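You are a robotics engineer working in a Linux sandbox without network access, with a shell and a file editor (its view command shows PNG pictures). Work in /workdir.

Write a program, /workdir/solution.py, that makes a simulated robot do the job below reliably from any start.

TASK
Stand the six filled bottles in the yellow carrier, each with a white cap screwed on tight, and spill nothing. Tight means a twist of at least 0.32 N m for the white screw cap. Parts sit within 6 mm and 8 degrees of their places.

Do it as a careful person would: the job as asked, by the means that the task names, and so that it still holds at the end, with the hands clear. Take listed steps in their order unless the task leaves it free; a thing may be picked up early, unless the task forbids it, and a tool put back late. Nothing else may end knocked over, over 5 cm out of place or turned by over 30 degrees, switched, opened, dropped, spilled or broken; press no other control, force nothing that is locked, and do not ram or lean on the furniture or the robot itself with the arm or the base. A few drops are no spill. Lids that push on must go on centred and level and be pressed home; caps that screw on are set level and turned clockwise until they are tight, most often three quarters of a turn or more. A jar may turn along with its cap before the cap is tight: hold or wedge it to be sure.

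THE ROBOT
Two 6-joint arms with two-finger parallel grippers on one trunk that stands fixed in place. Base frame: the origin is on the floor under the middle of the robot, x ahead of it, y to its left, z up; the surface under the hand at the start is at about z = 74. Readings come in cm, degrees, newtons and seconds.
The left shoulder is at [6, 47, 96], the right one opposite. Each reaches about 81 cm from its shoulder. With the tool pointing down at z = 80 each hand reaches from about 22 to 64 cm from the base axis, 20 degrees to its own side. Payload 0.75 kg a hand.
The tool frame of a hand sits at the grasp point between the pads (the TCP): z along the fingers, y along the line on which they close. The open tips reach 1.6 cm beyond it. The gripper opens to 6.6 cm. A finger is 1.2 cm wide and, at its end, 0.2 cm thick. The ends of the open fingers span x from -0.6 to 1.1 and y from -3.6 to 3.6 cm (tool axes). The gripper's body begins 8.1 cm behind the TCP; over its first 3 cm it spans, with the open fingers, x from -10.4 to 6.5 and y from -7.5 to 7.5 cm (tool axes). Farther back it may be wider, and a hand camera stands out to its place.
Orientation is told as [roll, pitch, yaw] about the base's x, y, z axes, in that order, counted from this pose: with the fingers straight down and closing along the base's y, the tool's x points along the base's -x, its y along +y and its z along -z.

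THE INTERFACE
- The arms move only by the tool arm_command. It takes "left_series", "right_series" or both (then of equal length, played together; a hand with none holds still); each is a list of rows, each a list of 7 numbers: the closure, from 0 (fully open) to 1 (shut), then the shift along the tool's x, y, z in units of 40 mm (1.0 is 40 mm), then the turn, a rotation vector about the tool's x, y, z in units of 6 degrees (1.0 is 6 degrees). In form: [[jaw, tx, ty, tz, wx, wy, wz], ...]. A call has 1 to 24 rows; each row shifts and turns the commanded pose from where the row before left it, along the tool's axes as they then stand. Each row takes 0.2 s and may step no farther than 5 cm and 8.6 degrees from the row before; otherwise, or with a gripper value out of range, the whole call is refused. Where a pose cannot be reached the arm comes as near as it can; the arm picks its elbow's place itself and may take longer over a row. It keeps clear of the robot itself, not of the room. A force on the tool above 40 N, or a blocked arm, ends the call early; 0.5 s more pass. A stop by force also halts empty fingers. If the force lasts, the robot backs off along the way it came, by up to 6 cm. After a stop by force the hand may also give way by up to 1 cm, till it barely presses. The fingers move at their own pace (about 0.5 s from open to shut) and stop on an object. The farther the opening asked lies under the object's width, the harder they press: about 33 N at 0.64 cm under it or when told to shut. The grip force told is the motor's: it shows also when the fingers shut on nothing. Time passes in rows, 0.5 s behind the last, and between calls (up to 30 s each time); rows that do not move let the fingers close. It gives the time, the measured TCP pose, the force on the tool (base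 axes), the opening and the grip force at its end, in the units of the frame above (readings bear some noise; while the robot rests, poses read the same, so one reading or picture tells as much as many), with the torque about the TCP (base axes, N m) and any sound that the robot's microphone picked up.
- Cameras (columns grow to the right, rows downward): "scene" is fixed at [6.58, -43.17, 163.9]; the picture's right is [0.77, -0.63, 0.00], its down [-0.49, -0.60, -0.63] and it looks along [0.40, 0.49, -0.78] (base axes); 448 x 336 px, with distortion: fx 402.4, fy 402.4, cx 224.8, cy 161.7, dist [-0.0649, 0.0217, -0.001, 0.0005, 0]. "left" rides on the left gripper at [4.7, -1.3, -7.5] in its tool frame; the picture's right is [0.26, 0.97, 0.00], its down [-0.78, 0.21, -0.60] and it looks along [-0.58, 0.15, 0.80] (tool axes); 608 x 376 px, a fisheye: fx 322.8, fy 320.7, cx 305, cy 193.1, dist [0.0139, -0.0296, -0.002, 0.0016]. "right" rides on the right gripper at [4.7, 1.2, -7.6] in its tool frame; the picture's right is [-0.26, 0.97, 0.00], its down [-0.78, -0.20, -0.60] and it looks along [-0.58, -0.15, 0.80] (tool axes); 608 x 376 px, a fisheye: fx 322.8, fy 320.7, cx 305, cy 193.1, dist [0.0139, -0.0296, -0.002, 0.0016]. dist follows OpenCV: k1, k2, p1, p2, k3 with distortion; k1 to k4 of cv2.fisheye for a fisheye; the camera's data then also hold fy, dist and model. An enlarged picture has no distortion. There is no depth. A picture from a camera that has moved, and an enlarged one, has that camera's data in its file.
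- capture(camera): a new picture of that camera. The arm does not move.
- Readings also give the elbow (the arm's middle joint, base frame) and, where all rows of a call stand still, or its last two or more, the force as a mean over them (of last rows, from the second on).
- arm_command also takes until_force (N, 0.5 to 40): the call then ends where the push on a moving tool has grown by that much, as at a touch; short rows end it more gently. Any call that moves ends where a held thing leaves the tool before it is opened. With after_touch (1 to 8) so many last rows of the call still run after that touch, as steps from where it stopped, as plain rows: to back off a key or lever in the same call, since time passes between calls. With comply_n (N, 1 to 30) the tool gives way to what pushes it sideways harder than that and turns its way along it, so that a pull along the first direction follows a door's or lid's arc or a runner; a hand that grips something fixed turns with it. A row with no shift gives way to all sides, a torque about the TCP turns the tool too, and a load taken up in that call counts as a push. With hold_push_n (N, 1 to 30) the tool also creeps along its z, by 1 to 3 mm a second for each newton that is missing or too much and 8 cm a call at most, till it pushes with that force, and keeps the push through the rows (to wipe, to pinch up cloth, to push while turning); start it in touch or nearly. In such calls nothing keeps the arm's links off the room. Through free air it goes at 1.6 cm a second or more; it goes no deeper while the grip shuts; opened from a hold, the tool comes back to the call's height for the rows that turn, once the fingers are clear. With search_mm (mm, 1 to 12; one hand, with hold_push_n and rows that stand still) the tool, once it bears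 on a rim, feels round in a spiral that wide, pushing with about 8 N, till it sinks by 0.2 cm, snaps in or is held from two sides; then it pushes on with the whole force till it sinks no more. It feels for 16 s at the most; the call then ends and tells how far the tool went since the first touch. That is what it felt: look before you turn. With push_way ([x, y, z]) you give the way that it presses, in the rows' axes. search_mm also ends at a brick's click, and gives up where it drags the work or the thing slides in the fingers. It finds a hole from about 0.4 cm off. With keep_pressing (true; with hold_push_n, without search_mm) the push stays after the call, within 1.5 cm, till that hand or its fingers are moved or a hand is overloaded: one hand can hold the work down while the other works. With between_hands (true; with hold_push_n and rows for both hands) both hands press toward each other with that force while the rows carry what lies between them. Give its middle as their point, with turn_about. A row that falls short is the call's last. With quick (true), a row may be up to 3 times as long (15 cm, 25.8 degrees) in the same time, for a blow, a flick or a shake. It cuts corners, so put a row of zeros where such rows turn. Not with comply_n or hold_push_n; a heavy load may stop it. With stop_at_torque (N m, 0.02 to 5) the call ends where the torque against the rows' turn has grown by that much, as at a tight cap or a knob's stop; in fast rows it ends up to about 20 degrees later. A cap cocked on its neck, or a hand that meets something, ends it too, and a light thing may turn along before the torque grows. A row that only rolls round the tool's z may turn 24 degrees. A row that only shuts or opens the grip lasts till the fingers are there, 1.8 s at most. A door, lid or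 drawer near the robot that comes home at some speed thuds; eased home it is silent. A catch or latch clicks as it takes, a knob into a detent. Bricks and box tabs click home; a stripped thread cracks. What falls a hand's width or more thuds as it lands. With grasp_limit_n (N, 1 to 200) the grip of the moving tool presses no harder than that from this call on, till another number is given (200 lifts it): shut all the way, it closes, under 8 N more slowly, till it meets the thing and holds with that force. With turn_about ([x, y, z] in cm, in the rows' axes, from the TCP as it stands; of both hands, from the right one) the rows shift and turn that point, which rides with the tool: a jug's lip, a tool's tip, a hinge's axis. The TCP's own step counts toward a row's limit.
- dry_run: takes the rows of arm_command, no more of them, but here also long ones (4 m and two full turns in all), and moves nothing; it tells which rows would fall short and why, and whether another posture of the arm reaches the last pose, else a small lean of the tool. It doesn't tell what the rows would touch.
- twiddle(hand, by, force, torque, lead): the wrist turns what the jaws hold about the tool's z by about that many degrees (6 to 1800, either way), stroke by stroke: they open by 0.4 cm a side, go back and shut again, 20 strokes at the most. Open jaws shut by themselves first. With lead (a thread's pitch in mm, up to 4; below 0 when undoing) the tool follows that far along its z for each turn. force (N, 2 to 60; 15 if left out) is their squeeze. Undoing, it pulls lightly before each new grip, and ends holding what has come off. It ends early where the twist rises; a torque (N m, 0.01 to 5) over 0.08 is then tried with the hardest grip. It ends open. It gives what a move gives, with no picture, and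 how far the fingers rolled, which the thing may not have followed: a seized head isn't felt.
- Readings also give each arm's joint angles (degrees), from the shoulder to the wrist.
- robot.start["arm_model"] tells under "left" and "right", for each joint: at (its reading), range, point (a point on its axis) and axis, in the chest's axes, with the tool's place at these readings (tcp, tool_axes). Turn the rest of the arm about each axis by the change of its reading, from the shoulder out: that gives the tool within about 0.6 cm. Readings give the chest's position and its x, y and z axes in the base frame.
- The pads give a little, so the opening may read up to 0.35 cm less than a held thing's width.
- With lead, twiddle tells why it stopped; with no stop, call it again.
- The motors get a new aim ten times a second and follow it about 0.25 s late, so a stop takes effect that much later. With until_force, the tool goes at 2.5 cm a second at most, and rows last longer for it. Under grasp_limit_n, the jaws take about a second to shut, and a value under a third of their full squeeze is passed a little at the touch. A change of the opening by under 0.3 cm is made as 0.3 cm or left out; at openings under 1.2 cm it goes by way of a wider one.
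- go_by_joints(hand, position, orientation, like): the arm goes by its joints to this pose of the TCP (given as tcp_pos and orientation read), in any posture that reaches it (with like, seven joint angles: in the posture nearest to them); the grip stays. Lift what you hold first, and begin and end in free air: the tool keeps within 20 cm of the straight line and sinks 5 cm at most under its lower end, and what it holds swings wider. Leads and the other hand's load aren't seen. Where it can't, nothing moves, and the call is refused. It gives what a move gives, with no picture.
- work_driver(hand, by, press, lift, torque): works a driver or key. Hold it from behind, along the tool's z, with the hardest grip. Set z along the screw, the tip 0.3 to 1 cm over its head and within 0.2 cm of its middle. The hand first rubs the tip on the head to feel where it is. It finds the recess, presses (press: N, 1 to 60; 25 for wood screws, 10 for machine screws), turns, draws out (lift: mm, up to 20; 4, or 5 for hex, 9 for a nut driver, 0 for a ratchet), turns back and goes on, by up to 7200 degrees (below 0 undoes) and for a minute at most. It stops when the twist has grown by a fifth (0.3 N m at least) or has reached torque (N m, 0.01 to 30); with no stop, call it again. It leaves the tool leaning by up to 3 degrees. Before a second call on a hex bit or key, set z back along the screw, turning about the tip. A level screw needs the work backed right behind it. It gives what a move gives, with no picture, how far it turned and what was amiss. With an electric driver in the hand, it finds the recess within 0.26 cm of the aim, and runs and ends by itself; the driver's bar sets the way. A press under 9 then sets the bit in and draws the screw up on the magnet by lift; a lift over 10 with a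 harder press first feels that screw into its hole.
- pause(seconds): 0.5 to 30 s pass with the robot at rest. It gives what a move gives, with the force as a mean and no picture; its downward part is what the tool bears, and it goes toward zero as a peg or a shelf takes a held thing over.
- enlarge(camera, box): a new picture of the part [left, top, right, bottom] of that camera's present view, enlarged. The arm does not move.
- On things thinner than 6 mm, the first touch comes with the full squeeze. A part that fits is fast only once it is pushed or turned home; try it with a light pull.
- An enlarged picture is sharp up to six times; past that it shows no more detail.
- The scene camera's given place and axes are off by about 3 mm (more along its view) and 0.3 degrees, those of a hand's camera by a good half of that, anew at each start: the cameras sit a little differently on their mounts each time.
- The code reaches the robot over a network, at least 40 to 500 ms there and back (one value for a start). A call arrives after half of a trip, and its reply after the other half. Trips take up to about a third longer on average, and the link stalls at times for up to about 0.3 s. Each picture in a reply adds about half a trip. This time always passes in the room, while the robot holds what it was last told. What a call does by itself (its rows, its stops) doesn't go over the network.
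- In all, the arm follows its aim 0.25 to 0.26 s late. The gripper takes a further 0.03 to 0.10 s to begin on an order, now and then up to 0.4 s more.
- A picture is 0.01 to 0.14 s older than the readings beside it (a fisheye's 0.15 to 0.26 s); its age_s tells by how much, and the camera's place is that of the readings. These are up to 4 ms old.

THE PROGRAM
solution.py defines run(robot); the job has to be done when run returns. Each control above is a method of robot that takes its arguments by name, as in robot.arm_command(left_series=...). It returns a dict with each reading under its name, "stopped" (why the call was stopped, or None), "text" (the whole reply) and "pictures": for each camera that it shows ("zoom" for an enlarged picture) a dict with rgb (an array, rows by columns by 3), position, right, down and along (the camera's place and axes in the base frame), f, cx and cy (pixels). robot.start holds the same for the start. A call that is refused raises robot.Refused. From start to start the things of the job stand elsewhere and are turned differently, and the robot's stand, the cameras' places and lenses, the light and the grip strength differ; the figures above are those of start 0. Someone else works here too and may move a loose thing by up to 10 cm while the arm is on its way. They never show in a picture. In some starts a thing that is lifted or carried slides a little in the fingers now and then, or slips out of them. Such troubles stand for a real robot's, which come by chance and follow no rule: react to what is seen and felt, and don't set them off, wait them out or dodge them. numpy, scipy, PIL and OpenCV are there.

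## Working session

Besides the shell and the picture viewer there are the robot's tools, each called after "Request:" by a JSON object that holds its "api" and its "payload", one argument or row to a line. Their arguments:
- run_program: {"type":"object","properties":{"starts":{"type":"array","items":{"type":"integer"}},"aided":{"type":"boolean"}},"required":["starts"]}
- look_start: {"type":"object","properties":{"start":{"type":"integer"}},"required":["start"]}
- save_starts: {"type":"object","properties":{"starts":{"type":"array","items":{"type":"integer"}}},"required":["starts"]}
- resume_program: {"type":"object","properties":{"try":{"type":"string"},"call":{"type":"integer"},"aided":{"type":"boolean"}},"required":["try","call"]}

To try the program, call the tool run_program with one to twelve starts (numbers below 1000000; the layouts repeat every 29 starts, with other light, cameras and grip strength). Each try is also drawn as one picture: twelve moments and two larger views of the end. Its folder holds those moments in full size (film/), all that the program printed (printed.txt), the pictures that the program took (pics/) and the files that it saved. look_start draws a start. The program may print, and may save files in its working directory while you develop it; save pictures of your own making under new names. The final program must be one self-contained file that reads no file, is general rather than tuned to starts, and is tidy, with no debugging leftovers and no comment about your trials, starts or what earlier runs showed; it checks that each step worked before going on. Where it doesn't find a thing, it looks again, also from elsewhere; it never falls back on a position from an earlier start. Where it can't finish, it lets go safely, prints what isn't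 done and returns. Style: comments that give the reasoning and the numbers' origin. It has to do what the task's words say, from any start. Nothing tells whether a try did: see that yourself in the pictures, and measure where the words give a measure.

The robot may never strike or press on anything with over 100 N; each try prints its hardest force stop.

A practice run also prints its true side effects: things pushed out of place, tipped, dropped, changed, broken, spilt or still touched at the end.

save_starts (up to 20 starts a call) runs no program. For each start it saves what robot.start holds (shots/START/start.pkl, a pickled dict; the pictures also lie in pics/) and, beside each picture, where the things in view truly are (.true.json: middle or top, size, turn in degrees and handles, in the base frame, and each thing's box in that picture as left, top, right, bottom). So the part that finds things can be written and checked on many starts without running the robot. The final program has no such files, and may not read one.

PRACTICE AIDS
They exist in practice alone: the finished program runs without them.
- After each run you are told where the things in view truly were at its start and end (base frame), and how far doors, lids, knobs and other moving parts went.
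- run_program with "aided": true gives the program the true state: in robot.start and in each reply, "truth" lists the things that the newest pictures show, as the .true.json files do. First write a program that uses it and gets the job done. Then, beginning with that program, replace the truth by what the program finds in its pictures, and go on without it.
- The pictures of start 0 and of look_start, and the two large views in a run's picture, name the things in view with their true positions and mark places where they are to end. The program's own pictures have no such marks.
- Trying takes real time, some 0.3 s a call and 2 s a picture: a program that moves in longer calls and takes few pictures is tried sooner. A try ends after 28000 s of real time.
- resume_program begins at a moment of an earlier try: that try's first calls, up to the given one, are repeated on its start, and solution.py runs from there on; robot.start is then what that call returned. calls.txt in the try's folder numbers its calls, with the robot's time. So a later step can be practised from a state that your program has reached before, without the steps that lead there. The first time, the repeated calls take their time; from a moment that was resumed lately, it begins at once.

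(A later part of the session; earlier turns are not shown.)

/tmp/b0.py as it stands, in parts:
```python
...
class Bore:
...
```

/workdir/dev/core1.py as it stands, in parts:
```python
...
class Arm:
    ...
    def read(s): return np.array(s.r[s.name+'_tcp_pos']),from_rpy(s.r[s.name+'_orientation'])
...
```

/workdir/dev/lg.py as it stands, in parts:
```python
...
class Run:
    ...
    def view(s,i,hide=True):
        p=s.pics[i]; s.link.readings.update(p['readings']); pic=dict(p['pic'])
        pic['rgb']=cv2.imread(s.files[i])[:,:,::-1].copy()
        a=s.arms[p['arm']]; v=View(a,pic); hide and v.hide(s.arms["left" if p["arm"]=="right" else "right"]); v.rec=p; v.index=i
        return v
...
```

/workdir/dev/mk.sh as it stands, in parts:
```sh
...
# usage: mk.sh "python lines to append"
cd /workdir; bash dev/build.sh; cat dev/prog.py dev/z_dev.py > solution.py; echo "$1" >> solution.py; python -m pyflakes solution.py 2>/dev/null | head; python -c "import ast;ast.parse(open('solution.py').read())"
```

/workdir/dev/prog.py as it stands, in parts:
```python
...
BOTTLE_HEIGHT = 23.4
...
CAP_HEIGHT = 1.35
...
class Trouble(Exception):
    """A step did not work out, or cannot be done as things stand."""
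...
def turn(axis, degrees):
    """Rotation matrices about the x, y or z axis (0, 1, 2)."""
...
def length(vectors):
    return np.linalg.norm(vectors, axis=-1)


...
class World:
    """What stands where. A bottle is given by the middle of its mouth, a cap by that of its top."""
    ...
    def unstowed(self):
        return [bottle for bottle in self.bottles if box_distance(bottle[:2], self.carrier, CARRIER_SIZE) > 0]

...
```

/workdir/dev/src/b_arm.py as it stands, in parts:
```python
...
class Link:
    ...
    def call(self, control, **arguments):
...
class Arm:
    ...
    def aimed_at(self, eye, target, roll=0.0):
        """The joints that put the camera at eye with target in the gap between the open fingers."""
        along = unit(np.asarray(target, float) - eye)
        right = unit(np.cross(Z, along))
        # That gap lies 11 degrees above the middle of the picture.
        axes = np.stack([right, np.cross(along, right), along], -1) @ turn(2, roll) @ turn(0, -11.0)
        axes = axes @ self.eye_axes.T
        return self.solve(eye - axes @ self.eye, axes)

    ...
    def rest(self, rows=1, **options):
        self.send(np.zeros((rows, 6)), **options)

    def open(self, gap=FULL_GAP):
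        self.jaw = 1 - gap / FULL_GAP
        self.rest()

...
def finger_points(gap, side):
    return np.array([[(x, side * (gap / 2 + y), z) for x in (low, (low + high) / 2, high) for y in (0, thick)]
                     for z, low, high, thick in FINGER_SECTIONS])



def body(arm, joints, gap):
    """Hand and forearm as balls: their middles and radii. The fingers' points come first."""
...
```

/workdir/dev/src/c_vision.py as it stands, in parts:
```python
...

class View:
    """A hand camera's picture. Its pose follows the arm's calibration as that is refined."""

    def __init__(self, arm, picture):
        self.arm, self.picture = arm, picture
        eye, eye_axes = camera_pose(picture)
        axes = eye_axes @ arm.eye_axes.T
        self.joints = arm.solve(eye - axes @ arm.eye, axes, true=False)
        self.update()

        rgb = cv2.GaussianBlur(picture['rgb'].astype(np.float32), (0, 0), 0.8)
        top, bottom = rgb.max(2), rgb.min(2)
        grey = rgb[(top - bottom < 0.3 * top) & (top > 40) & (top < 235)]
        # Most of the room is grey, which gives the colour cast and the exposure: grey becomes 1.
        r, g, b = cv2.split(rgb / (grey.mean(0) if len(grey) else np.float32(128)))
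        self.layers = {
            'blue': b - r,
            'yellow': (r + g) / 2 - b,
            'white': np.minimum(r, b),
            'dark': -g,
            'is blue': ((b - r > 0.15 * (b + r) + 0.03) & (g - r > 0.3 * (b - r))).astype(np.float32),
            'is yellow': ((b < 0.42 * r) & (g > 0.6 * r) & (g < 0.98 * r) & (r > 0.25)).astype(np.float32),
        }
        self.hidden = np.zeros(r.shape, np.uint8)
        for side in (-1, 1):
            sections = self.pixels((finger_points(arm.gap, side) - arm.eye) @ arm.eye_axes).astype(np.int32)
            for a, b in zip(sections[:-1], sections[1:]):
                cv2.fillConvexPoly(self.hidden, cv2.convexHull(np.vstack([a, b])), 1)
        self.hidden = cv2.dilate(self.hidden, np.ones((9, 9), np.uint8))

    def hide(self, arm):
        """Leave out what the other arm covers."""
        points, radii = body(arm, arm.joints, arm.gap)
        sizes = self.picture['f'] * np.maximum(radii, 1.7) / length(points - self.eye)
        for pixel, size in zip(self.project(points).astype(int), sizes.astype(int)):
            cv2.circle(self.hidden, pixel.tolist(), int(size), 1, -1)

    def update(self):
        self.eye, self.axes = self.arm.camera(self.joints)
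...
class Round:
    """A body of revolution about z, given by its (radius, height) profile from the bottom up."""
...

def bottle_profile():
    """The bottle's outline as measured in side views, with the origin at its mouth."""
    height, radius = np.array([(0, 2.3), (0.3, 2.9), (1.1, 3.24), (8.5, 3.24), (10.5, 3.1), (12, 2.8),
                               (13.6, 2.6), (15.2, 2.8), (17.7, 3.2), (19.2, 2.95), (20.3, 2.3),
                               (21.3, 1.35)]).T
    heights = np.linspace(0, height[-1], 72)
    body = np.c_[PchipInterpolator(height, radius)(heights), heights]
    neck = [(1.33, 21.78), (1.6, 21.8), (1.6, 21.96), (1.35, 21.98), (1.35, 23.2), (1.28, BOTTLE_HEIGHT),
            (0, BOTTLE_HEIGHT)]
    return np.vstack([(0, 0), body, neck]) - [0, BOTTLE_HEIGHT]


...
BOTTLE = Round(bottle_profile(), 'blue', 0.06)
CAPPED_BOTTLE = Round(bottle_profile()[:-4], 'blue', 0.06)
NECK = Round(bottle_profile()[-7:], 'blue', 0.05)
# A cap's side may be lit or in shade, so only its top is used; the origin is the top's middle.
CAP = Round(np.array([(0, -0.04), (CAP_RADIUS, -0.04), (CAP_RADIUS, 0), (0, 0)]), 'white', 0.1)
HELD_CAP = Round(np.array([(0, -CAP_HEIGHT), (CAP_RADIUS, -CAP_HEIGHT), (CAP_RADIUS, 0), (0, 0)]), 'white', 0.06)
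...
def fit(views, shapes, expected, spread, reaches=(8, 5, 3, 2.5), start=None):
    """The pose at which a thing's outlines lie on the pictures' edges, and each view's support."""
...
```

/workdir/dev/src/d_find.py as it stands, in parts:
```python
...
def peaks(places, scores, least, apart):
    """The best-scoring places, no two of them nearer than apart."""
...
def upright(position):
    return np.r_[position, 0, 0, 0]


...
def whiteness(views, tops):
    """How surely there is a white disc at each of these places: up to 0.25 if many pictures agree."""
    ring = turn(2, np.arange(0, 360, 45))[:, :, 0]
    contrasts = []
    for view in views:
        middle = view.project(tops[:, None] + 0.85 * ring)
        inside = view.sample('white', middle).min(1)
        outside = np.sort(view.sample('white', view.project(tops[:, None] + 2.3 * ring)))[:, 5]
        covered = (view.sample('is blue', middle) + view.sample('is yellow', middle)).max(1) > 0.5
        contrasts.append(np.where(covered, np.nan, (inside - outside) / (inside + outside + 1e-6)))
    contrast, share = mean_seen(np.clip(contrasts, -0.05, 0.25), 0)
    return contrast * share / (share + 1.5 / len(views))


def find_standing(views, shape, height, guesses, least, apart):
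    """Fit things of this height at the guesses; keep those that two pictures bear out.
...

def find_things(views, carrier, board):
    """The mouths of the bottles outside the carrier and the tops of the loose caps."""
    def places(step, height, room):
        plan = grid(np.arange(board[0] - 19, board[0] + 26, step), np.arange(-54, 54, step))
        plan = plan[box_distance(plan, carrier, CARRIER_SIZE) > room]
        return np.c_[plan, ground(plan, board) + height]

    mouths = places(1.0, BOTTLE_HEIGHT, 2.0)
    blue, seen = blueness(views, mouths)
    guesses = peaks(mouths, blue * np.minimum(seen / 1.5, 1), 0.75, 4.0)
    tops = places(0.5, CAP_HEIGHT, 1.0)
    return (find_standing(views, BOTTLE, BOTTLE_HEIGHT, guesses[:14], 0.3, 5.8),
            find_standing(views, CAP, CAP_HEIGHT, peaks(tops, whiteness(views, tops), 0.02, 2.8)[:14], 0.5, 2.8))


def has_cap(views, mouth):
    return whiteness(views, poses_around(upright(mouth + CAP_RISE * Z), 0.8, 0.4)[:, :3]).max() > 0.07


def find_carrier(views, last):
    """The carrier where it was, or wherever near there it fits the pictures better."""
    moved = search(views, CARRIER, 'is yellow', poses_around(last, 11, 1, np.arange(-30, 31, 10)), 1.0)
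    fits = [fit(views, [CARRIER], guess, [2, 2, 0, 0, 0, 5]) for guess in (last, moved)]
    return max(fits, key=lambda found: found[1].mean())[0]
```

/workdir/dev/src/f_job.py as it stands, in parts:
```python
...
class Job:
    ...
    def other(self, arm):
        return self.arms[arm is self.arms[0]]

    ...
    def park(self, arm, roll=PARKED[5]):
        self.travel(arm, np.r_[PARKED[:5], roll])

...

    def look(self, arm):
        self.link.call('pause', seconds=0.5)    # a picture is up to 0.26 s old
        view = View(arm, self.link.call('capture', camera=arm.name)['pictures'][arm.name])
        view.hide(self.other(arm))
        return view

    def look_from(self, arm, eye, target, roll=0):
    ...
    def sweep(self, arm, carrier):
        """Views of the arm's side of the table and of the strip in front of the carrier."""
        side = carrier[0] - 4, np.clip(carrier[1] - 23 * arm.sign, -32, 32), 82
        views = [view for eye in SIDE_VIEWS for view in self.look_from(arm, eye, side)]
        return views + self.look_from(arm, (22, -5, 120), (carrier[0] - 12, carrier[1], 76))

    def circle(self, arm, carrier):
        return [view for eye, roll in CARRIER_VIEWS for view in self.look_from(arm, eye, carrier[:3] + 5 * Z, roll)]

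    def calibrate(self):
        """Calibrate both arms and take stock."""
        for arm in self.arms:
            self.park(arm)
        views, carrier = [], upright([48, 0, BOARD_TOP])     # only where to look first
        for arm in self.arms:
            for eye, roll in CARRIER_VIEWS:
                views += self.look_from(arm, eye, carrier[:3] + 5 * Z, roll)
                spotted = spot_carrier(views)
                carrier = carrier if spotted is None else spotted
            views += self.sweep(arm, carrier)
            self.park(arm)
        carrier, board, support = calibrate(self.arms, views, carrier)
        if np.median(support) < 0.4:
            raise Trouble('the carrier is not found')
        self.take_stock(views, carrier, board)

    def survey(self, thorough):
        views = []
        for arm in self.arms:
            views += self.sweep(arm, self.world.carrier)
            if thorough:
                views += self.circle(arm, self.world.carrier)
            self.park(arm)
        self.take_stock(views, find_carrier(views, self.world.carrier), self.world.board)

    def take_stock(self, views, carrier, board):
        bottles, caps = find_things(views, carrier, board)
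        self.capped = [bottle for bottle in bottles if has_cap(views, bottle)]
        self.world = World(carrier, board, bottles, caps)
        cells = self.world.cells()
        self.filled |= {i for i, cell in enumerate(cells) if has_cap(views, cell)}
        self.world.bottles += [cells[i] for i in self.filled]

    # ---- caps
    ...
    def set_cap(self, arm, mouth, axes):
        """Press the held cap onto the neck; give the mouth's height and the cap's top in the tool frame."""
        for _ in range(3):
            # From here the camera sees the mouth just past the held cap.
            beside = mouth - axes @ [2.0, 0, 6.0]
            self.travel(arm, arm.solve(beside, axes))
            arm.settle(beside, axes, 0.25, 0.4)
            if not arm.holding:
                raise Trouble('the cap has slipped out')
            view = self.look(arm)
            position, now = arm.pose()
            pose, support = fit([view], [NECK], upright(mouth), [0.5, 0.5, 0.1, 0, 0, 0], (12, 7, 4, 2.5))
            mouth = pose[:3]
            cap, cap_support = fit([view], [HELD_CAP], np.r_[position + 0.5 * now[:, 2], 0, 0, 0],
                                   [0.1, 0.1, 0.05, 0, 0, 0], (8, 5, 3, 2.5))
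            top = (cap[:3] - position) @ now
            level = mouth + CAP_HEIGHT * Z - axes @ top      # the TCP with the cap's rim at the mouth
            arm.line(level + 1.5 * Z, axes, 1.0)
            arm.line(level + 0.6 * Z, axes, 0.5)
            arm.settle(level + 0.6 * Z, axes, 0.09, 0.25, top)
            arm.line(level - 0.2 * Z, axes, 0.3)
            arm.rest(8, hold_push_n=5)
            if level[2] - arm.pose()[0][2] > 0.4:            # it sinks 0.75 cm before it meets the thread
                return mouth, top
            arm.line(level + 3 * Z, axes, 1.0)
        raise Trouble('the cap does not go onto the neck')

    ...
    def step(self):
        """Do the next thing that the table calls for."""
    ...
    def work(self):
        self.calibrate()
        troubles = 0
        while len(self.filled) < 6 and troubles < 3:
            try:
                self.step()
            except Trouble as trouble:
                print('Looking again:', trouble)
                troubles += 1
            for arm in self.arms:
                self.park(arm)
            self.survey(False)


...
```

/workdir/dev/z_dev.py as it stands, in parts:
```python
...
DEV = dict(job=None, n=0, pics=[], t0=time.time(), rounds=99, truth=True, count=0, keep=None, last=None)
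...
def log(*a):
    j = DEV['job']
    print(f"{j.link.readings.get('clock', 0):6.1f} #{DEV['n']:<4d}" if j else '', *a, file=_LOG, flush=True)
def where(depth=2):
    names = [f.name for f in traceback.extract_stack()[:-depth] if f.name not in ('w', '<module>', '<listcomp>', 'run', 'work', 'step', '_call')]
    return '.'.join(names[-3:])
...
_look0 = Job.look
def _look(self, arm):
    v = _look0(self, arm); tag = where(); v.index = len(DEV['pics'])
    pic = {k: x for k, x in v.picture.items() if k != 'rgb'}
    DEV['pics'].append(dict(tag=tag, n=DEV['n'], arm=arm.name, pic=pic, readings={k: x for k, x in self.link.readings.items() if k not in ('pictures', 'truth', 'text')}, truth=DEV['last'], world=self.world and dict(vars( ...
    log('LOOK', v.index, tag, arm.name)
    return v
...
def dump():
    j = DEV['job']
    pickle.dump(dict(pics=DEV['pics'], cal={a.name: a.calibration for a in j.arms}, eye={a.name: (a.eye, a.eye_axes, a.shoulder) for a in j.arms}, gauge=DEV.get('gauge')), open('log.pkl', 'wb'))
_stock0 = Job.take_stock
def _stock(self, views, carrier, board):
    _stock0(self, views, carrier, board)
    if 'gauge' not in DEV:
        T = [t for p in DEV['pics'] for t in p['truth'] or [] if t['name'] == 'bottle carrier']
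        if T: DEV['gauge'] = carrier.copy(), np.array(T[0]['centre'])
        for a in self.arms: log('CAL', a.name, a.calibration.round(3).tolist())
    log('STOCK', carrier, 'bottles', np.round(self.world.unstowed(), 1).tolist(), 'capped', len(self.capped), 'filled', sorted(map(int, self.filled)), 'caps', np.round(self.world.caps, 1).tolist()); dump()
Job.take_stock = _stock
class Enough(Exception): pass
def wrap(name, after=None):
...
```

View /workdir/dev/a.png

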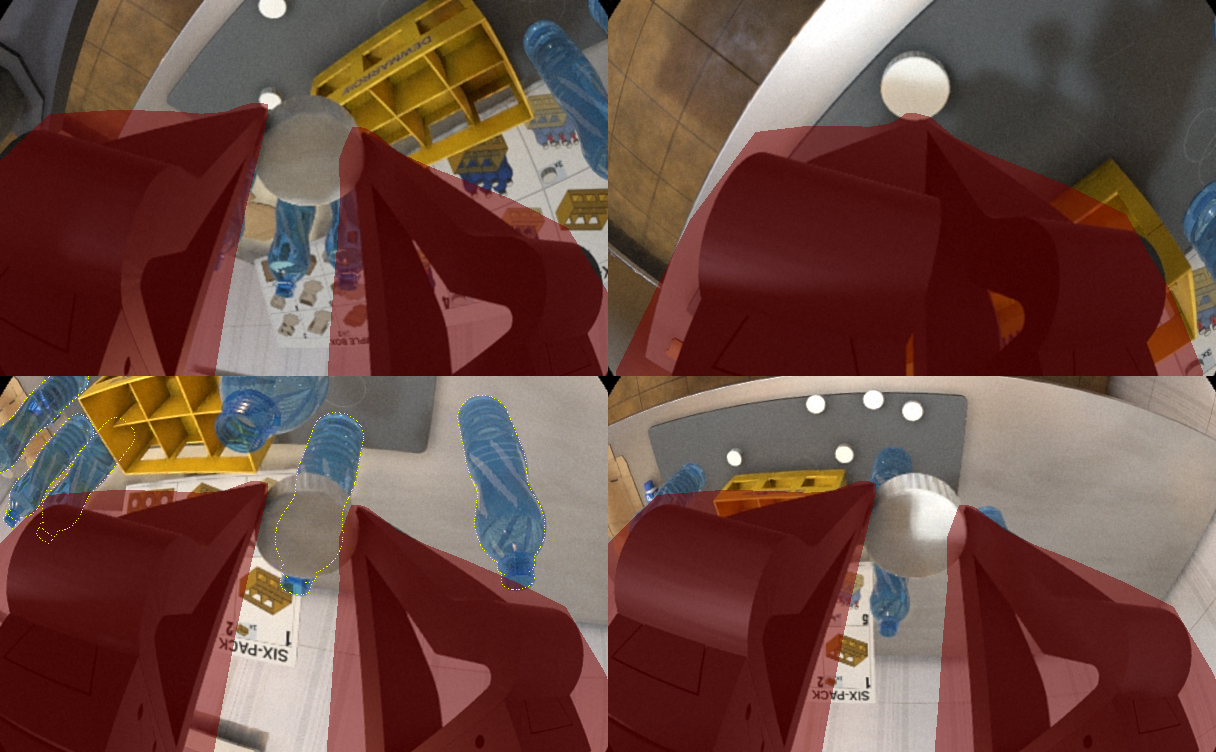

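```bash
cd /workdir; grep -E "STOCK|>> put" runs/012_start3/log.txt | cut -c1-420; grep -E "STOCK|>> put" runs/012_start7/log.txt | cut -c1-420; grep -E "#(119|12[0-6]) " runs/012_start3/log.txt | cut -c1-220
```

```text
 153.1 #72   STOCK [50.53  0.77 75.    0.    0.   -0.31] bottles [[52.5, 18.5, 98.4], [33.5, 1.1, 98.4], [55.9, 28.8, 98.4], [55.5, -16.7, 98.4], [45.4, -19.2, 98.4], [52.4, -26.3, 98.4]] capped 0 filled [] caps [[34.9, -12.1, 76.4], [31.2, -23.6, 76.4], [31.0, 26.7, 76.4], [30.1, -17.9, 76.4], [31.9, 17.6, 76.4], [33.3, 10.5, 76.4]]
 323.9 #173  STOCK [50.55  0.76 75.    0.    0.   -0.34] bottles [[52.5, 18.4, 98.4], [56.0, 28.8, 98.4], [33.3, -6.1, 98.4]] capped 0 filled [] caps [[31.2, -23.6, 76.4], [31.0, 26.7, 76.4], [31.9, 17.6, 76.4], [34.9, -12.1, 76.4], [33.4, 10.4, 76.4]]
 323.9 #173  >> put_cap [ 39.6 -28.3  76.4]
 156.6 #72   STOCK [44.36 -4.22 75.    0.    0.    0.09] bottles [[49.3, 13.3, 98.4], [42.6, 22.0, 98.4], [45.5, -21.2, 98.4], [36.1, -24.7, 98.4], [53.0, 26.4, 98.4], [46.4, -31.2, 98.4]] capped 0 filled [] caps [[33.4, -12.7, 76.4], [35.7, 22.7, 76.4], [26.5, -25.2, 76.4], [27.8, -19.2, 76.4], [28.3, 15.3, 76.4], [53.6, -20.2, 76.4]]
 326.7 #171  STOCK [44.35 -4.19 75.    0.    0.    0.05] bottles [[45.4, -21.2, 98.4], [36.0, -24.6, 98.4], [46.3, -31.2, 98.4], [53.0, 26.4, 98.4]] capped 0 filled [] caps [[26.4, -25.1, 76.4], [27.8, -19.1, 76.4], [35.7, 22.7, 76.4], [33.4, -12.7, 76.4]]
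 326.7 #171  >> put_cap [25.1  2.9 76.4]
 242.7 #119  LOOK 26 _run_code.cap_bottle.set_cap right
 242.7 #119  FIT _run_code.cap_bottle.set_cap NECK [32.65 -6.15 98.41  0.    0.    0.  ] moved [-0.63 -0.31  0.01  0.    0.    0.  ] sup [0.35] bottle [33.29 -6.03 86.7 ] top 98.4 tilt 0 yaw -156.0
 242.7 #119  FIT _run_code.cap_bottle.set_cap HELD_CAP [ 31.63  -6.62 103.8    0.     0.     0.  ] moved [0.05 0.05 0.04 0.   0.   0.  ] sup [0.7] ew cap [ 31.69  -6.62 103.1 ] top 103.8 tilt 0 yaw -88.0
 244.4 #120    line.follow.send r 3  p [ 32.62  -6.3  101.98] z [ 0.01  0.01 -1.  ] q [  57.4   25.7   61.7   -0.5   93.  -146. ] F [-0.1  0.4  1.4] Tz 0.01 -0.02 gap 3.04 27.9  5s
 245.7 #121    line.follow.send r 3  p [ 32.63  -6.23 100.79] z [-0. -0. -1.] q [  57.5   26.2   63.    -0.5   91.7 -146. ] F [ 0.1 -0.3  1.4] Tz -0.01 0.02 gap 3.04 27.9  4s
 246.9 #122    line.follow.send r 3  p [ 32.64  -6.14 100.21] z [ 0.  0. -1.] q [  57.5   26.2   64.2   -0.4   90.3 -146.1] F [2.  1.8 1.7] Tz -0.01 -0.04 gap 3.04 27.7  5s
 249.2 #123    set_cap.rest.send r 8 {'hold_push_n': 5} p [ 32.64  -6.14 100.22] z [ 0.01  0.01 -1.  ] q [  57.5   25.7   65.    -0.4   89.4 -146.1] F [1.5 3.3 6.3] Tz -0.02 0.06 gap 3.04 28.0  8s
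 250.6 #124    line.follow.send r 4  p [ 32.52  -6.22 102.47] z [-0.01 -0.01 -1.  ] q [  57.5   26.6   59.1   -0.3   95.5 -146. ] F [-1.6 -3.1 -1.7] Tz -0.02 -0.03 gap 3.04 27.9  5s
 252.1 #125    glide.follow.send r 4  p [ 30.91  -6.76 104.35] z [-0.   -0.01 -1.  ] q [  58.9   23.6   60.5   -0.5   97.  -144.8] F [2.9 3.7 1.2] Tz 0.01 0.01 gap 3.04 28.2  5s
 252.9 #126    line.follow.send r 1  p [ 30.91  -7.16 104.4 ] z [-0. -0. -1.] q [  58.5   22.6   61.9   -0.3   96.4 -144.7] F [2.7 3.  0.8] Tz 0.01 -0.02 gap 3.04 28.4  3s
```

```bash
cd /workdir; python - <<'EOF'
def sub(f,a,b,n=1):
    s=open(f).read(); assert s.count(a)>=1,(f,a); assert n==0 or s.count(a)==n,(f,a,s.count(a)); open(f,'w').write(s.replace(a,b))
V='dev/src/c_vision.py'; J='dev/src/f_job.py'; A='dev/src/b_arm.py'; F='dev/src/d_find.py'
sub(V,"""        self.hidden = np.zeros(r.shape, np.uint8)
        for side in (-1, 1):
            sections = self.pixels((finger_points(arm.gap, side) - arm.eye) @ arm.eye_axes).astype(np.int32)
            for a, b in zip(sections[:-1], sections[1:]):
                cv2.fillConvexPoly(self.hidden, cv2.convexHull(np.vstack([a, b])), 1)
        self.hidden = cv2.dilate(self.hidden, np.ones((9, 9), np.uint8))

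    def hide(self, arm):
        \"\"\"Leave out what the other arm covers.\"\"\"
        points, radii = body(arm, arm.joints, arm.gap)
""","""        self.hidden = np.zeros(r.shape, np.uint8)

    def hide_hands(self, other):
        \"\"\"Leave out what the fingers, a cap between them and the other arm cover.\"\"\"
        arm = self.arm
        parts = [np.vstack(pair) for side in (-1, 1) for finger in [finger_points(arm.gap, side)]
                 for pair in zip(finger[:-1], finger[1:])]
        if arm.holding:
            parts.append(np.vstack([1.7 * RING + z * Z for z in (0.3, 2.0)]))
        for part in parts:
            pixels = self.pixels((part - arm.eye) @ arm.eye_axes).astype(np.int32)
            cv2.fillConvexPoly(self.hidden, cv2.convexHull(pixels), 1)
        self.hidden = cv2.dilate(self.hidden, np.ones((9, 9), np.uint8))
        points, radii = body(other, other.joints, other.gap)
""")
sub(V,"""            'blue': b - r,
""","""            'blue': b - r,
            'not blue': r - b,
""")
sub(V,"""class View:""","""RING = turn(2, np.arange(0, 360, 4.0))[:, :, 0]


class View:""")
sub(V,"""def bottle_profile():""","""class Bore:
    \"\"\"The hole in an open neck, with the origin at the mouth. Through it the blue wall is not seen.\"\"\"
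    layer, contrast = 'not blue', 0.1
    radius, depth = 1.05, 2.4

    def outline(self, eye):
        \"\"\"The part of either end's rim that shows through the other end.\"\"\"
        normals, heights = np.vstack([RING, RING]), np.repeat([0, -self.depth], len(RING))
        points = self.radius * normals + heights[:, None] * Z
        crossing = eye + (points - eye) * ((heights[::-1] - eye[2]) / (heights - eye[2]))[:, None]
        shows = length(crossing[:, :2]) < self.radius
        return points[shows], normals[shows]


def bottle_profile():""")
sub(V,"NECK = Round(bottle_profile()[-7:], 'blue', 0.05)","BORE = Bore()")
sub(A,"""        # That gap lies 11 degrees above the middle of the picture.
        axes = np.stack([right, np.cross(along, right), along], -1) @ turn(2, roll) @ turn(0, -11.0)
""","""        # That gap lies 11 degrees above the middle of the picture; a held cap fills it up to 17.
        axes = np.stack([right, np.cross(along, right), along], -1) @ turn(2, roll)
        axes = axes @ turn(0, -25.0 if self.holding else -11.0)
""")
sub(A,"""        axes = axes @ turn(0, -25.0 if self.holding else -11.0)
        axes = axes @ self.eye_axes.T
""","""        axes = axes @ turn(0, -25.0 if self.holding else -11.0) @ self.eye_axes.T
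""")
sub(F,"""def find_things(views, carrier, board):
    \"\"\"The mouths of the bottles outside the carrier and the tops of the loose caps.\"\"\"""","""def find_things(views, carrier, board, bottles, caps):
    \"\"\"The mouths of the bottles outside the carrier and the tops of the loose caps.

    Where such things were last seen is tried too, besides the places that the pictures suggest.
    \"\"\"""")
sub(F,"""    guesses = peaks(mouths, blue * np.minimum(seen / 1.5, 1), 0.75, 4.0)
    tops = places(0.5, CAP_HEIGHT, 1.0)
    return (find_standing(views, BOTTLE, BOTTLE_HEIGHT, guesses[:14], 0.3, 5.8),
            find_standing(views, CAP, CAP_HEIGHT, peaks(tops, whiteness(views, tops), 0.02, 2.8)[:14], 0.5, 2.8))
""","""    bottles = bottles + peaks(mouths, blue * np.minimum(seen / 1.5, 1), 0.75, 4.0)[:12]
    tops = places(0.5, CAP_HEIGHT, 1.0)
    caps = caps + peaks(tops, whiteness(views, tops), 0.02, 2.8)[:12]
    return (find_standing(views, BOTTLE, BOTTLE_HEIGHT, bottles, 0.3, 5.8),
            find_standing(views, CAP, CAP_HEIGHT, caps, 0.5, 2.8))
""")
sub(F,"""    ring = turn(2, np.arange(0, 360, 45))[:, :, 0]
""","""    ring = RING[::11][:8]
""")
sub(F,"ring = RING[::11][:8]","ring = turn(2, np.arange(0, 360, 45))[:, :, 0]")
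sub(J,"""    def look(self, arm):
        self.link.call('pause', seconds=0.5)    # a picture is up to 0.26 s old
        view = View(arm, self.link.call('capture', camera=arm.name)['pictures'][arm.name])
        view.hide(self.other(arm))
        return view
""","""    def look(self, arm, whole=False):
        self.link.call('pause', seconds=0.5)    # a picture is up to 0.26 s old
        view = View(arm, self.link.call('capture', camera=arm.name)['pictures'][arm.name])
        if not whole:
            view.hide_hands(self.other(arm))
        return view
""")
sub(J,"""        self.take_stock(views, carrier, board)

    def survey(self, thorough):
        views = []
        for arm in self.arms:
            views += self.sweep(arm, self.world.carrier)
            if thorough:
                views += self.circle(arm, self.world.carrier)
            self.park(arm)
        self.take_stock(views, find_carrier(views, self.world.carrier), self.world.board)

    def take_stock(self, views, carrier, board):
        bottles, caps = find_things(views, carrier, board)
        self.capped = [bottle for bottle in bottles if has_cap(views, bottle)]
        self.world = World(carrier, board, bottles, caps)
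        cells = self.world.cells()
        self.filled |= {i for i, cell in enumerate(cells) if has_cap(views, cell)}
        self.world.bottles += [cells[i] for i in self.filled]
""","""        self.world = World(carrier, board, [], [])
        if not self.take_stock(views):
            self.survey()

    def survey(self):
        \"\"\"Find everything anew; from more sides as long as something is missing.\"\"\"
        views = []
        for arm in self.arms:
            if not arm.holding:
                arm.open()
            self.park(arm)
        for tour in (self.sweep, self.circle):
            for arm in self.arms:
                views += tour(arm, self.world.carrier)
                self.park(arm)
            if self.take_stock(views):
                return

    def take_stock(self, views):
        \"\"\"Renew the world from these views, and tell whether all twelve things are accounted for.\"\"\"
        carrier, board = find_carrier(views, self.world.carrier), self.world.board
        bottles, caps = find_things(views, carrier, board, self.world.unstowed(), self.world.caps)
        self.capped = [bottle for bottle in bottles if has_cap(views, bottle)]
        self.world = World(carrier, board, bottles, caps)
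        cells = self.world.cells()
        self.filled |= {i for i, cell in enumerate(cells) if has_cap(views, cell)}
        self.world.bottles += [cells[i] for i in self.filled]
        elsewhere = len(self.capped) + len(self.filled) + sum(arm.holding for arm in self.arms)
        return len(self.world.bottles) == len(caps) + elsewhere == 6
""")
sub(J,"""            view = self.look(arm)
            position, now = arm.pose()
            pose, support = fit([view], [NECK], upright(mouth), [0.5, 0.5, 0.1, 0, 0, 0], (12, 7, 4, 2.5))
            mouth = pose[:3]
            cap, cap_support = fit([view], [HELD_CAP], np.r_[position + 0.5 * now[:, 2], 0, 0, 0],
                                   [0.1, 0.1, 0.05, 0, 0, 0], (8, 5, 3, 2.5))
""","""            view = self.look(arm, whole=True)
            position, now = arm.pose()
            pose, support = fit([view], [BORE], upright(mouth), [0.5, 0.5, 0, 0, 0, 0], (16, 10, 6, 4, 2.5))
            if support[0] < 0.3:
                raise Trouble('the open mouth is not seen')
            mouth = pose[:3]
            cap, cap_support = fit([view], [HELD_CAP], upright(position + 0.48 * now[:, 2]),
                                   [0.15, 0.15, 0.05, 0, 0, 0], (12, 8, 5, 3, 2.5))
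""")
sub(J,"""            arm.rest(8, hold_push_n=5)
            if level[2] - arm.pose()[0][2] > 0.4:            # it sinks 0.75 cm before it meets the thread
                return mouth, top
""","""            for feeling in ({}, {'search_mm': 3}):
                arm.rest(8, hold_push_n=5, **feeling)
                if level[2] - arm.pose()[0][2] > 0.4:        # it sinks 0.75 cm before it meets the thread
                    return mouth, top
""")
sub(J,"""        while len(self.filled) < 6 and troubles < 3:
            try:
                self.step()
            except Trouble as trouble:
                print('Looking again:', trouble)
                troubles += 1
            for arm in self.arms:
                self.park(arm)
            self.survey(False)
""","""        while len(self.filled) < 6 and troubles < 4:
            try:
                self.step()
            except Trouble as trouble:
                print('Looking again:', trouble)
                troubles += 1
            self.survey()
""")
Z='dev/z_dev.py'
sub(Z,"""def _look(self, arm):
    v = _look0(self, arm);""","""def _look(self, arm, whole=False):
    v = _look0(self, arm, whole);""")
sub(Z,"tag=tag, n=DEV['n'],","tag=tag, whole=whole, holding=arm.holding, n=DEV['n'],")
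sub(Z,"""def _stock(self, views, carrier, board):
    _stock0(self, views, carrier, board)
""","""def _stock(self, views):
    ok = _stock0(self, views); carrier = self.world.carrier
""")
sub(Z,"log('STOCK', carrier,","log('STOCK', ok, carrier,")
sub(Z,".tolist()); dump()\n",".tolist()); dump()\n    return ok\n")
sub(Z,"if f.name not in ('w',","if f.name not in ('_run_code', 'w',")
L='dev/lg.py'
sub(L,"""v=View(a,pic); hide and v.hide(""","""a.jaw=1 if p.get('holding') else 0; v=View(a,pic); hide and not p.get('whole') and v.hide_hands(""")
EOF
bash dev/mk.sh "DEV['rounds']=2"
```

```text
(no output)
```

Request:
{"api": "run_program", "payload": {
  "starts": [1,3,7,10],
  "aided": true
}}

```text
start 1: the program ran to its end; ended at 342 s after 191 calls; force stops 0; side effects: six cap is still touched; picture: runs/013_start1/film.png
truly, at the start (base frame, cm): filled bottle middle [61.9, 15.5, 86.7], turned -132.0 degrees; filled bottle middle [57.6, 33.5, 85.7], turned 105.0 degrees; filled bottle middle [49.6, 16.0, 86.7], turned -90.0 degrees; filled bottle middle [59.6, -21.5, 86.7], turned -90.0 degrees; filled bottle middle [56.6, -31.0, 86.7], turned -90.0 degrees; filled bottle middle [46.2, -25.0, 86.7], turned 116.0 degrees; white screw cap middle [34.4, 12.4, 75.7], turned -165.0 degrees; white screw cap middle [43.8, 7.3, 75.7], turned -117.0 degrees; white screw cap middle [34.7, 3.3, 75.7], turned 123.0 degrees; white screw cap middle [36.3, 18.4, 75.7], turned 69.0 degrees; white screw cap middle [36.5, -3.7, 75.7], turned -91.0 degrees; white screw cap middle [43.1, -13.5, 75.7], turned -103.0 degrees; grey work board middle [49.1, -4.0, 74.5], turned -90.0 degrees; bottle carrier middle [54.6, -4.0, 79.6], turned -90.0 degrees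; blue water sample middle [49.6, -39.5, 75.4], turned -178.0 degrees
truly, at the end (base frame, cm): filled bottle middle [61.9, 15.5, 86.7], turned -132.0 degrees; filled bottle middle [57.6, 33.5, 85.7], turned 105.0 degrees; filled bottle middle [57.1, 8.2, 87.3], turned -85.0 degrees; filled bottle middle [59.6, -21.5, 86.7], turned -90.0 degrees; filled bottle middle [56.6, -31.0, 86.7], turned -90.0 degrees; filled bottle middle [46.2, -25.0, 86.7], turned 116.0 degrees; white screw cap middle [34.4, 12.4, 75.7], turned -165.0 degrees; white screw cap middle [43.8, 7.3, 75.7], turned -117.0 degrees; white screw cap middle [57.6, 8.8, 98.6], turned -58.0 degrees; white screw cap middle [36.3, 18.4, 75.7], turned 69.0 degrees; white screw cap middle [36.5, -3.7, 75.7], turned -91.0 degrees; white screw cap middle [43.1, -13.5, 75.7], turned -103.0 degrees; bottle carrier middle [54.6, 0.2, 79.6], turned -80.0 degrees; grey work board middle [49.1, -4.0, 74.5], turned -90.0 degrees; six-pack leaflet middle [81.5, -9.1, 87.3], turned -83.0 degrees
truly, parts that move: brown sample box left front ear turns from 90 (shut) to 0 (open) degrees: -0 at the start, -0 to -0 on the way, -0 at the end; brown sample box left side turns from 90 (shut) to 0 (open) degrees: 0 at the start, 0 to 0 on the way, 0 at the end; brown sample box left back ear turns from 90 (shut) to 0 (open) degrees: 0 at the start, 0 to 0 on the way, 0 at the end; brown sample box left lid wing turns from 90 (shut) to 0 (open) degrees: 0 at the start, 0 to 0 on the way, 0 at the end
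Looking again: the left arm was stopped: stopped in row 1 (left hand): the arm was blocked; the commanded pose is now the measured one
 in park
    self.travel(arm, np.r_[PARKED[:5], roll])
    ~~~~~~~~~~~^^^^^^^^^^^^^^^^^^^^^^^^^^^^^^
  File "solution.py", line 1055, in travel
    arm.glide(raised(start, extra), raised(end, extra), goal)
    ~~~~~~~~~^^^^^^^^^^^^^^^^^^^^^^^^^^^^^^^^^^^^^^^^^^^^^^^^
  File "solution.py", line 268, in glide
    self.follow(path)
    ~~~~~~~~~~~^^^^^^
  File "solution.py", line 255, in follow
    raise Trouble(f'the {self.name} arm was stopped: {stopped}')
<run_path>.Trouble: the left arm was stopped: stopped in row 4 (left hand): the arm was blocked; the commanded pose is now the measured one

filled 0 real 586

start 3: the program ran to its end; ended at 550 s after 317 calls; force stops 0; side effects: none; picture: runs/013_start3/film.png
truly, at the start (base frame, cm): filled bottle middle [51.5, 18.7, 86.7], turned -16.0 degrees; filled bottle middle [54.9, 29.1, 86.7], turned 155.0 degrees; filled bottle middle [32.6, 1.2, 86.7], turned -154.0 degrees; filled bottle middle [54.6, -16.5, 86.7], turned -90.0 degrees; filled bottle middle [51.6, -26.0, 86.7], turned -90.0 degrees; filled bottle middle [44.6, -19.0, 86.7], turned -90.0 degrees; white screw cap middle [30.9, 17.7, 75.7], turned 57.0 degrees; white screw cap middle [30.0, 26.8, 75.7], turned -56.0 degrees; white screw cap middle [30.4, -23.4, 75.7], turned -105.0 degrees; white screw cap middle [32.4, 10.6, 75.7], turned -11.0 degrees; white screw cap middle [29.3, -17.8, 75.7], turned -169.0 degrees; white screw cap middle [34.1, -11.9, 75.7], turned -126.0 degrees; grey work board middle [44.1, 1.0, 74.5], turned -90.0 degrees; bottle carrier middle [49.6, 1.0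, 79.6], turned -90.0 degrees; blue water sample middle [44.7, -34.5, 75.4], turned -178.0 degrees; brown sample box left front ear middle [35.9, -43.2, 74.1], turned to -0.0 degrees (shut 90.0, open 0.0)
truly, at the end (base frame, cm): filled bottle middle [51.5, 18.7, 86.7], turned -16.0 degrees; filled bottle middle [54.9, 29.1, 86.7], turned 155.0 degrees; filled bottle middle [53.5, 0.7, 87.2], turned -148.0 degrees; filled bottle middle [54.6, -16.5, 86.7], turned -90.0 degrees; filled bottle middle [51.6, -26.0, 86.7], turned -90.0 degrees; filled bottle middle [44.6, -19.0, 86.7], turned -90.0 degrees; white screw cap middle [30.9, 17.7, 75.7], turned 57.0 degrees; white screw cap middle [30.0, 26.8, 75.7], turned -56.0 degrees; white screw cap middle [30.4, -23.4, 75.7], turned -105.0 degrees; white screw cap middle [32.4, 10.6, 75.7], turned -11.0 degrees; white screw cap middle [53.5, 0.7, 98.5], turned -75.0 degrees; white screw cap middle [34.1, -11.9, 75.7], turned -126.0 degrees
truly, parts that move: brown sample box left front ear turns from 90 (shut) to 0 (open) degrees: -0 at the start, -0 to -0 on the way, -0 at the end; brown sample box left side turns from 90 (shut) to 0 (open) degrees: 0 at the start, 0 to 0 on the way, 0 at the end; brown sample box left back ear turns from 90 (shut) to 0 (open) degrees: 0 at the start, 0 to 0 on the way, 0 at the end; brown sample box left lid wing turns from 90 (shut) to 0 (open) degrees: 0 at the start, 0 to 0 on the way, 0 at the end
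Looking again: a bottle is not where it was
Looking again: a bottle is not where it was
Looking again: a bottle is not where it was
Looking again: a bottle is not where it was
filled 1 real 759

start 7: the program ran to its end; ended at 973 s after 464 calls; force stops 0; side effects: none; picture: runs/013_start7/film.png
truly, at the start (base frame, cm): filled bottle middle [49.6, 13.5, 86.7], turned -90.0 degrees; filled bottle middle [53.3, 26.6, 86.7], turned 64.0 degrees; filled bottle middle [42.9, 22.2, 86.7], turned 95.0 degrees; filled bottle middle [45.7, -21.0, 86.7], turned 140.0 degrees; filled bottle middle [46.6, -31.0, 86.7], turned -90.0 degrees; filled bottle middle [36.3, -24.4, 86.7], turned 93.0 degrees; white screw cap middle [28.6, 15.5, 75.7], turned -54.0 degrees; white screw cap middle [36.0, 22.9, 75.7], turned -106.0 degrees; white screw cap middle [28.1, -18.9, 75.7], turned -135.0 degrees; white screw cap middle [53.9, -20.0, 75.7], turned 23.0 degrees; white screw cap middle [33.7, -12.5, 75.7], turned -63.0 degrees; white screw cap middle [26.7, -24.9, 75.7], turned -126.0 degrees; bottle carrier middle [44.6, -4.0, 79.6], turned -90.0 degrees; blue water sample middle [39.6, -39.5, 75.4], turned -178.0 degrees; grey work board middle [39.1, -4.0, 74.5], turned -90.0 degrees; brown sample box left side middle [39.9, -48.2, 74.1], turned to 0.0 degrees (shut 90.0, open 0.0)
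truly, at the end (base frame, cm): filled bottle middle [44.7, 15.2, 86.7], turned -92.0 degrees; filled bottle middle [53.3, 26.6, 86.7], turned 64.0 degrees; filled bottle middle [48.3, 3.4, 87.2], turned 73.0 degrees; filled bottle middle [45.7, -21.0, 86.7], turned 140.0 degrees; filled bottle middle [46.6, -31.0, 86.7], turned -90.0 degrees; filled bottle middle [36.3, -24.4, 86.7], turned 93.0 degrees; white screw cap middle [48.3, 3.4, 98.5], turned 74.0 degrees; white screw cap middle [25.7, 3.0, 75.7], turned 151.0 degrees; white screw cap middle [28.1, -18.9, 75.7], turned -135.0 degrees; white screw cap middle [53.9, -20.0, 75.7], turned 23.0 degrees; white screw cap middle [33.7, -12.5, 75.7], turned -63.0 degrees; white screw cap middle [26.7, -24.9, 75.7], turned -126.0 degrees
truly, parts that move: brown sample box left side turns from 90 (shut) to 0 (open) degrees: 0 at the start, 0 to 0 on the way, 0 at the end; brown sample box left front ear turns from 90 (shut) to 0 (open) degrees: -0 at the start, -0 to -0 on the way, -0 at the end; brown sample box left back ear turns from 90 (shut) to 0 (open) degrees: 0 at the start, 0 to 0 on the way, 0 at the end; brown sample box left lid wing turns from 90 (shut) to 0 (open) degrees: 0 at the start, 0 to 0 on the way, 0 at the end
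Looking again: the bottle is not where it was
Looking again: a bottle is not where it was
filled 2 real 1277

start 10: the program ran to its end; ended at 862 s after 418 calls; force stops 2, the hardest at 54 N; side effects: six bottle is still touched; six cap is still touched; six bottle does not stay where it was left; picture: runs/013_start10/film.png
truly, at the start (base frame, cm): filled bottle middle [59.6, 8.5, 86.7], turned -90.0 degrees; filled bottle middle [58.4, 20.4, 86.7], turned 163.0 degrees; filled bottle middle [48.6, 16.4, 86.7], turned -4.0 degrees; filled bottle middle [60.7, -24.8, 86.7], turned 92.0 degrees; filled bottle middle [59.4, -35.4, 86.7], turned -25.0 degrees; filled bottle middle [46.8, -34.7, 86.7], turned -38.0 degrees; white screw cap middle [35.2, 15.7, 75.7], turned -93.0 degrees; white screw cap middle [39.9, 13.0, 75.7], turned 85.0 degrees; white screw cap middle [53.8, -24.9, 75.7], turned 140.0 degrees; white screw cap middle [36.3, -15.2, 75.7], turned -67.0 degrees; white screw cap middle [40.7, 1.3, 75.7], turned 4.0 degrees; white screw cap middle [45.3, -26.5, 75.7], turned 84.0 degrees; grey work board middle [49.1, -9.0, 74.5], turned -90.0 degrees; bottle carrier middle [54.6, -9.0, 79.6], turned -90.0 degrees; blue water sample middle [49.6, -44.5, 75.4], turned -178.0 degrees
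truly, at the end (base frame, cm): filled bottle middle [59.1, 14.1, 86.7], turned -113.0 degrees; filled bottle middle [58.4, 20.5, 86.7], turned 164.0 degrees; filled bottle middle [35.4, 39.8, 112.8], turned 15.0 degrees; filled bottle middle [60.7, -24.8, 86.7], turned 92.0 degrees; filled bottle middle [59.4, -35.4, 86.7], turned -25.0 degrees; filled bottle middle [46.8, -34.7, 86.7], turned -38.0 degrees; white screw cap middle [35.2, 15.7, 75.7], turned -93.0 degrees; white screw cap middle [39.9, 13.0, 75.7], turned 85.0 degrees; white screw cap middle [53.8, -24.9, 75.7], turned 140.0 degrees; white screw cap middle [36.3, -15.2, 75.7], turned -67.0 degrees; white screw cap middle [30.2, 40.6, 122.9], turned 156.0 degrees; white screw cap middle [45.3, -26.5, 75.7], turned 84.0 degrees
truly, parts that move: brown sample box left front ear turns from 90 (shut) to 0 (open) degrees: -0 at the start, -0 to -0 on the way, -0 at the end; brown sample box left side turns from 90 (shut) to 0 (open) degrees: 0 at the start, 0 to 0 on the way, 0 at the end; brown sample box left back ear turns from 90 (shut) to 0 (open) degrees: 0 at the start, 0 to 0 on the way, 0 at the end
Looking again: the bottle is not where it was
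Looking again: the bottle is not where it was
Looking again: the left arm was stopped: stopped in row 3 (left hand): the force on the tool passed its limit at 48 N (the readings are from after the stop); the commanded pose is now the measured one
Looking again: the left arm was stopped: stopped in row 4 (left hand): the force on the tool passed its limit at 54 N (the readings are from after the stop); the commanded pose is now the measured one
filled 0 real 1384
```

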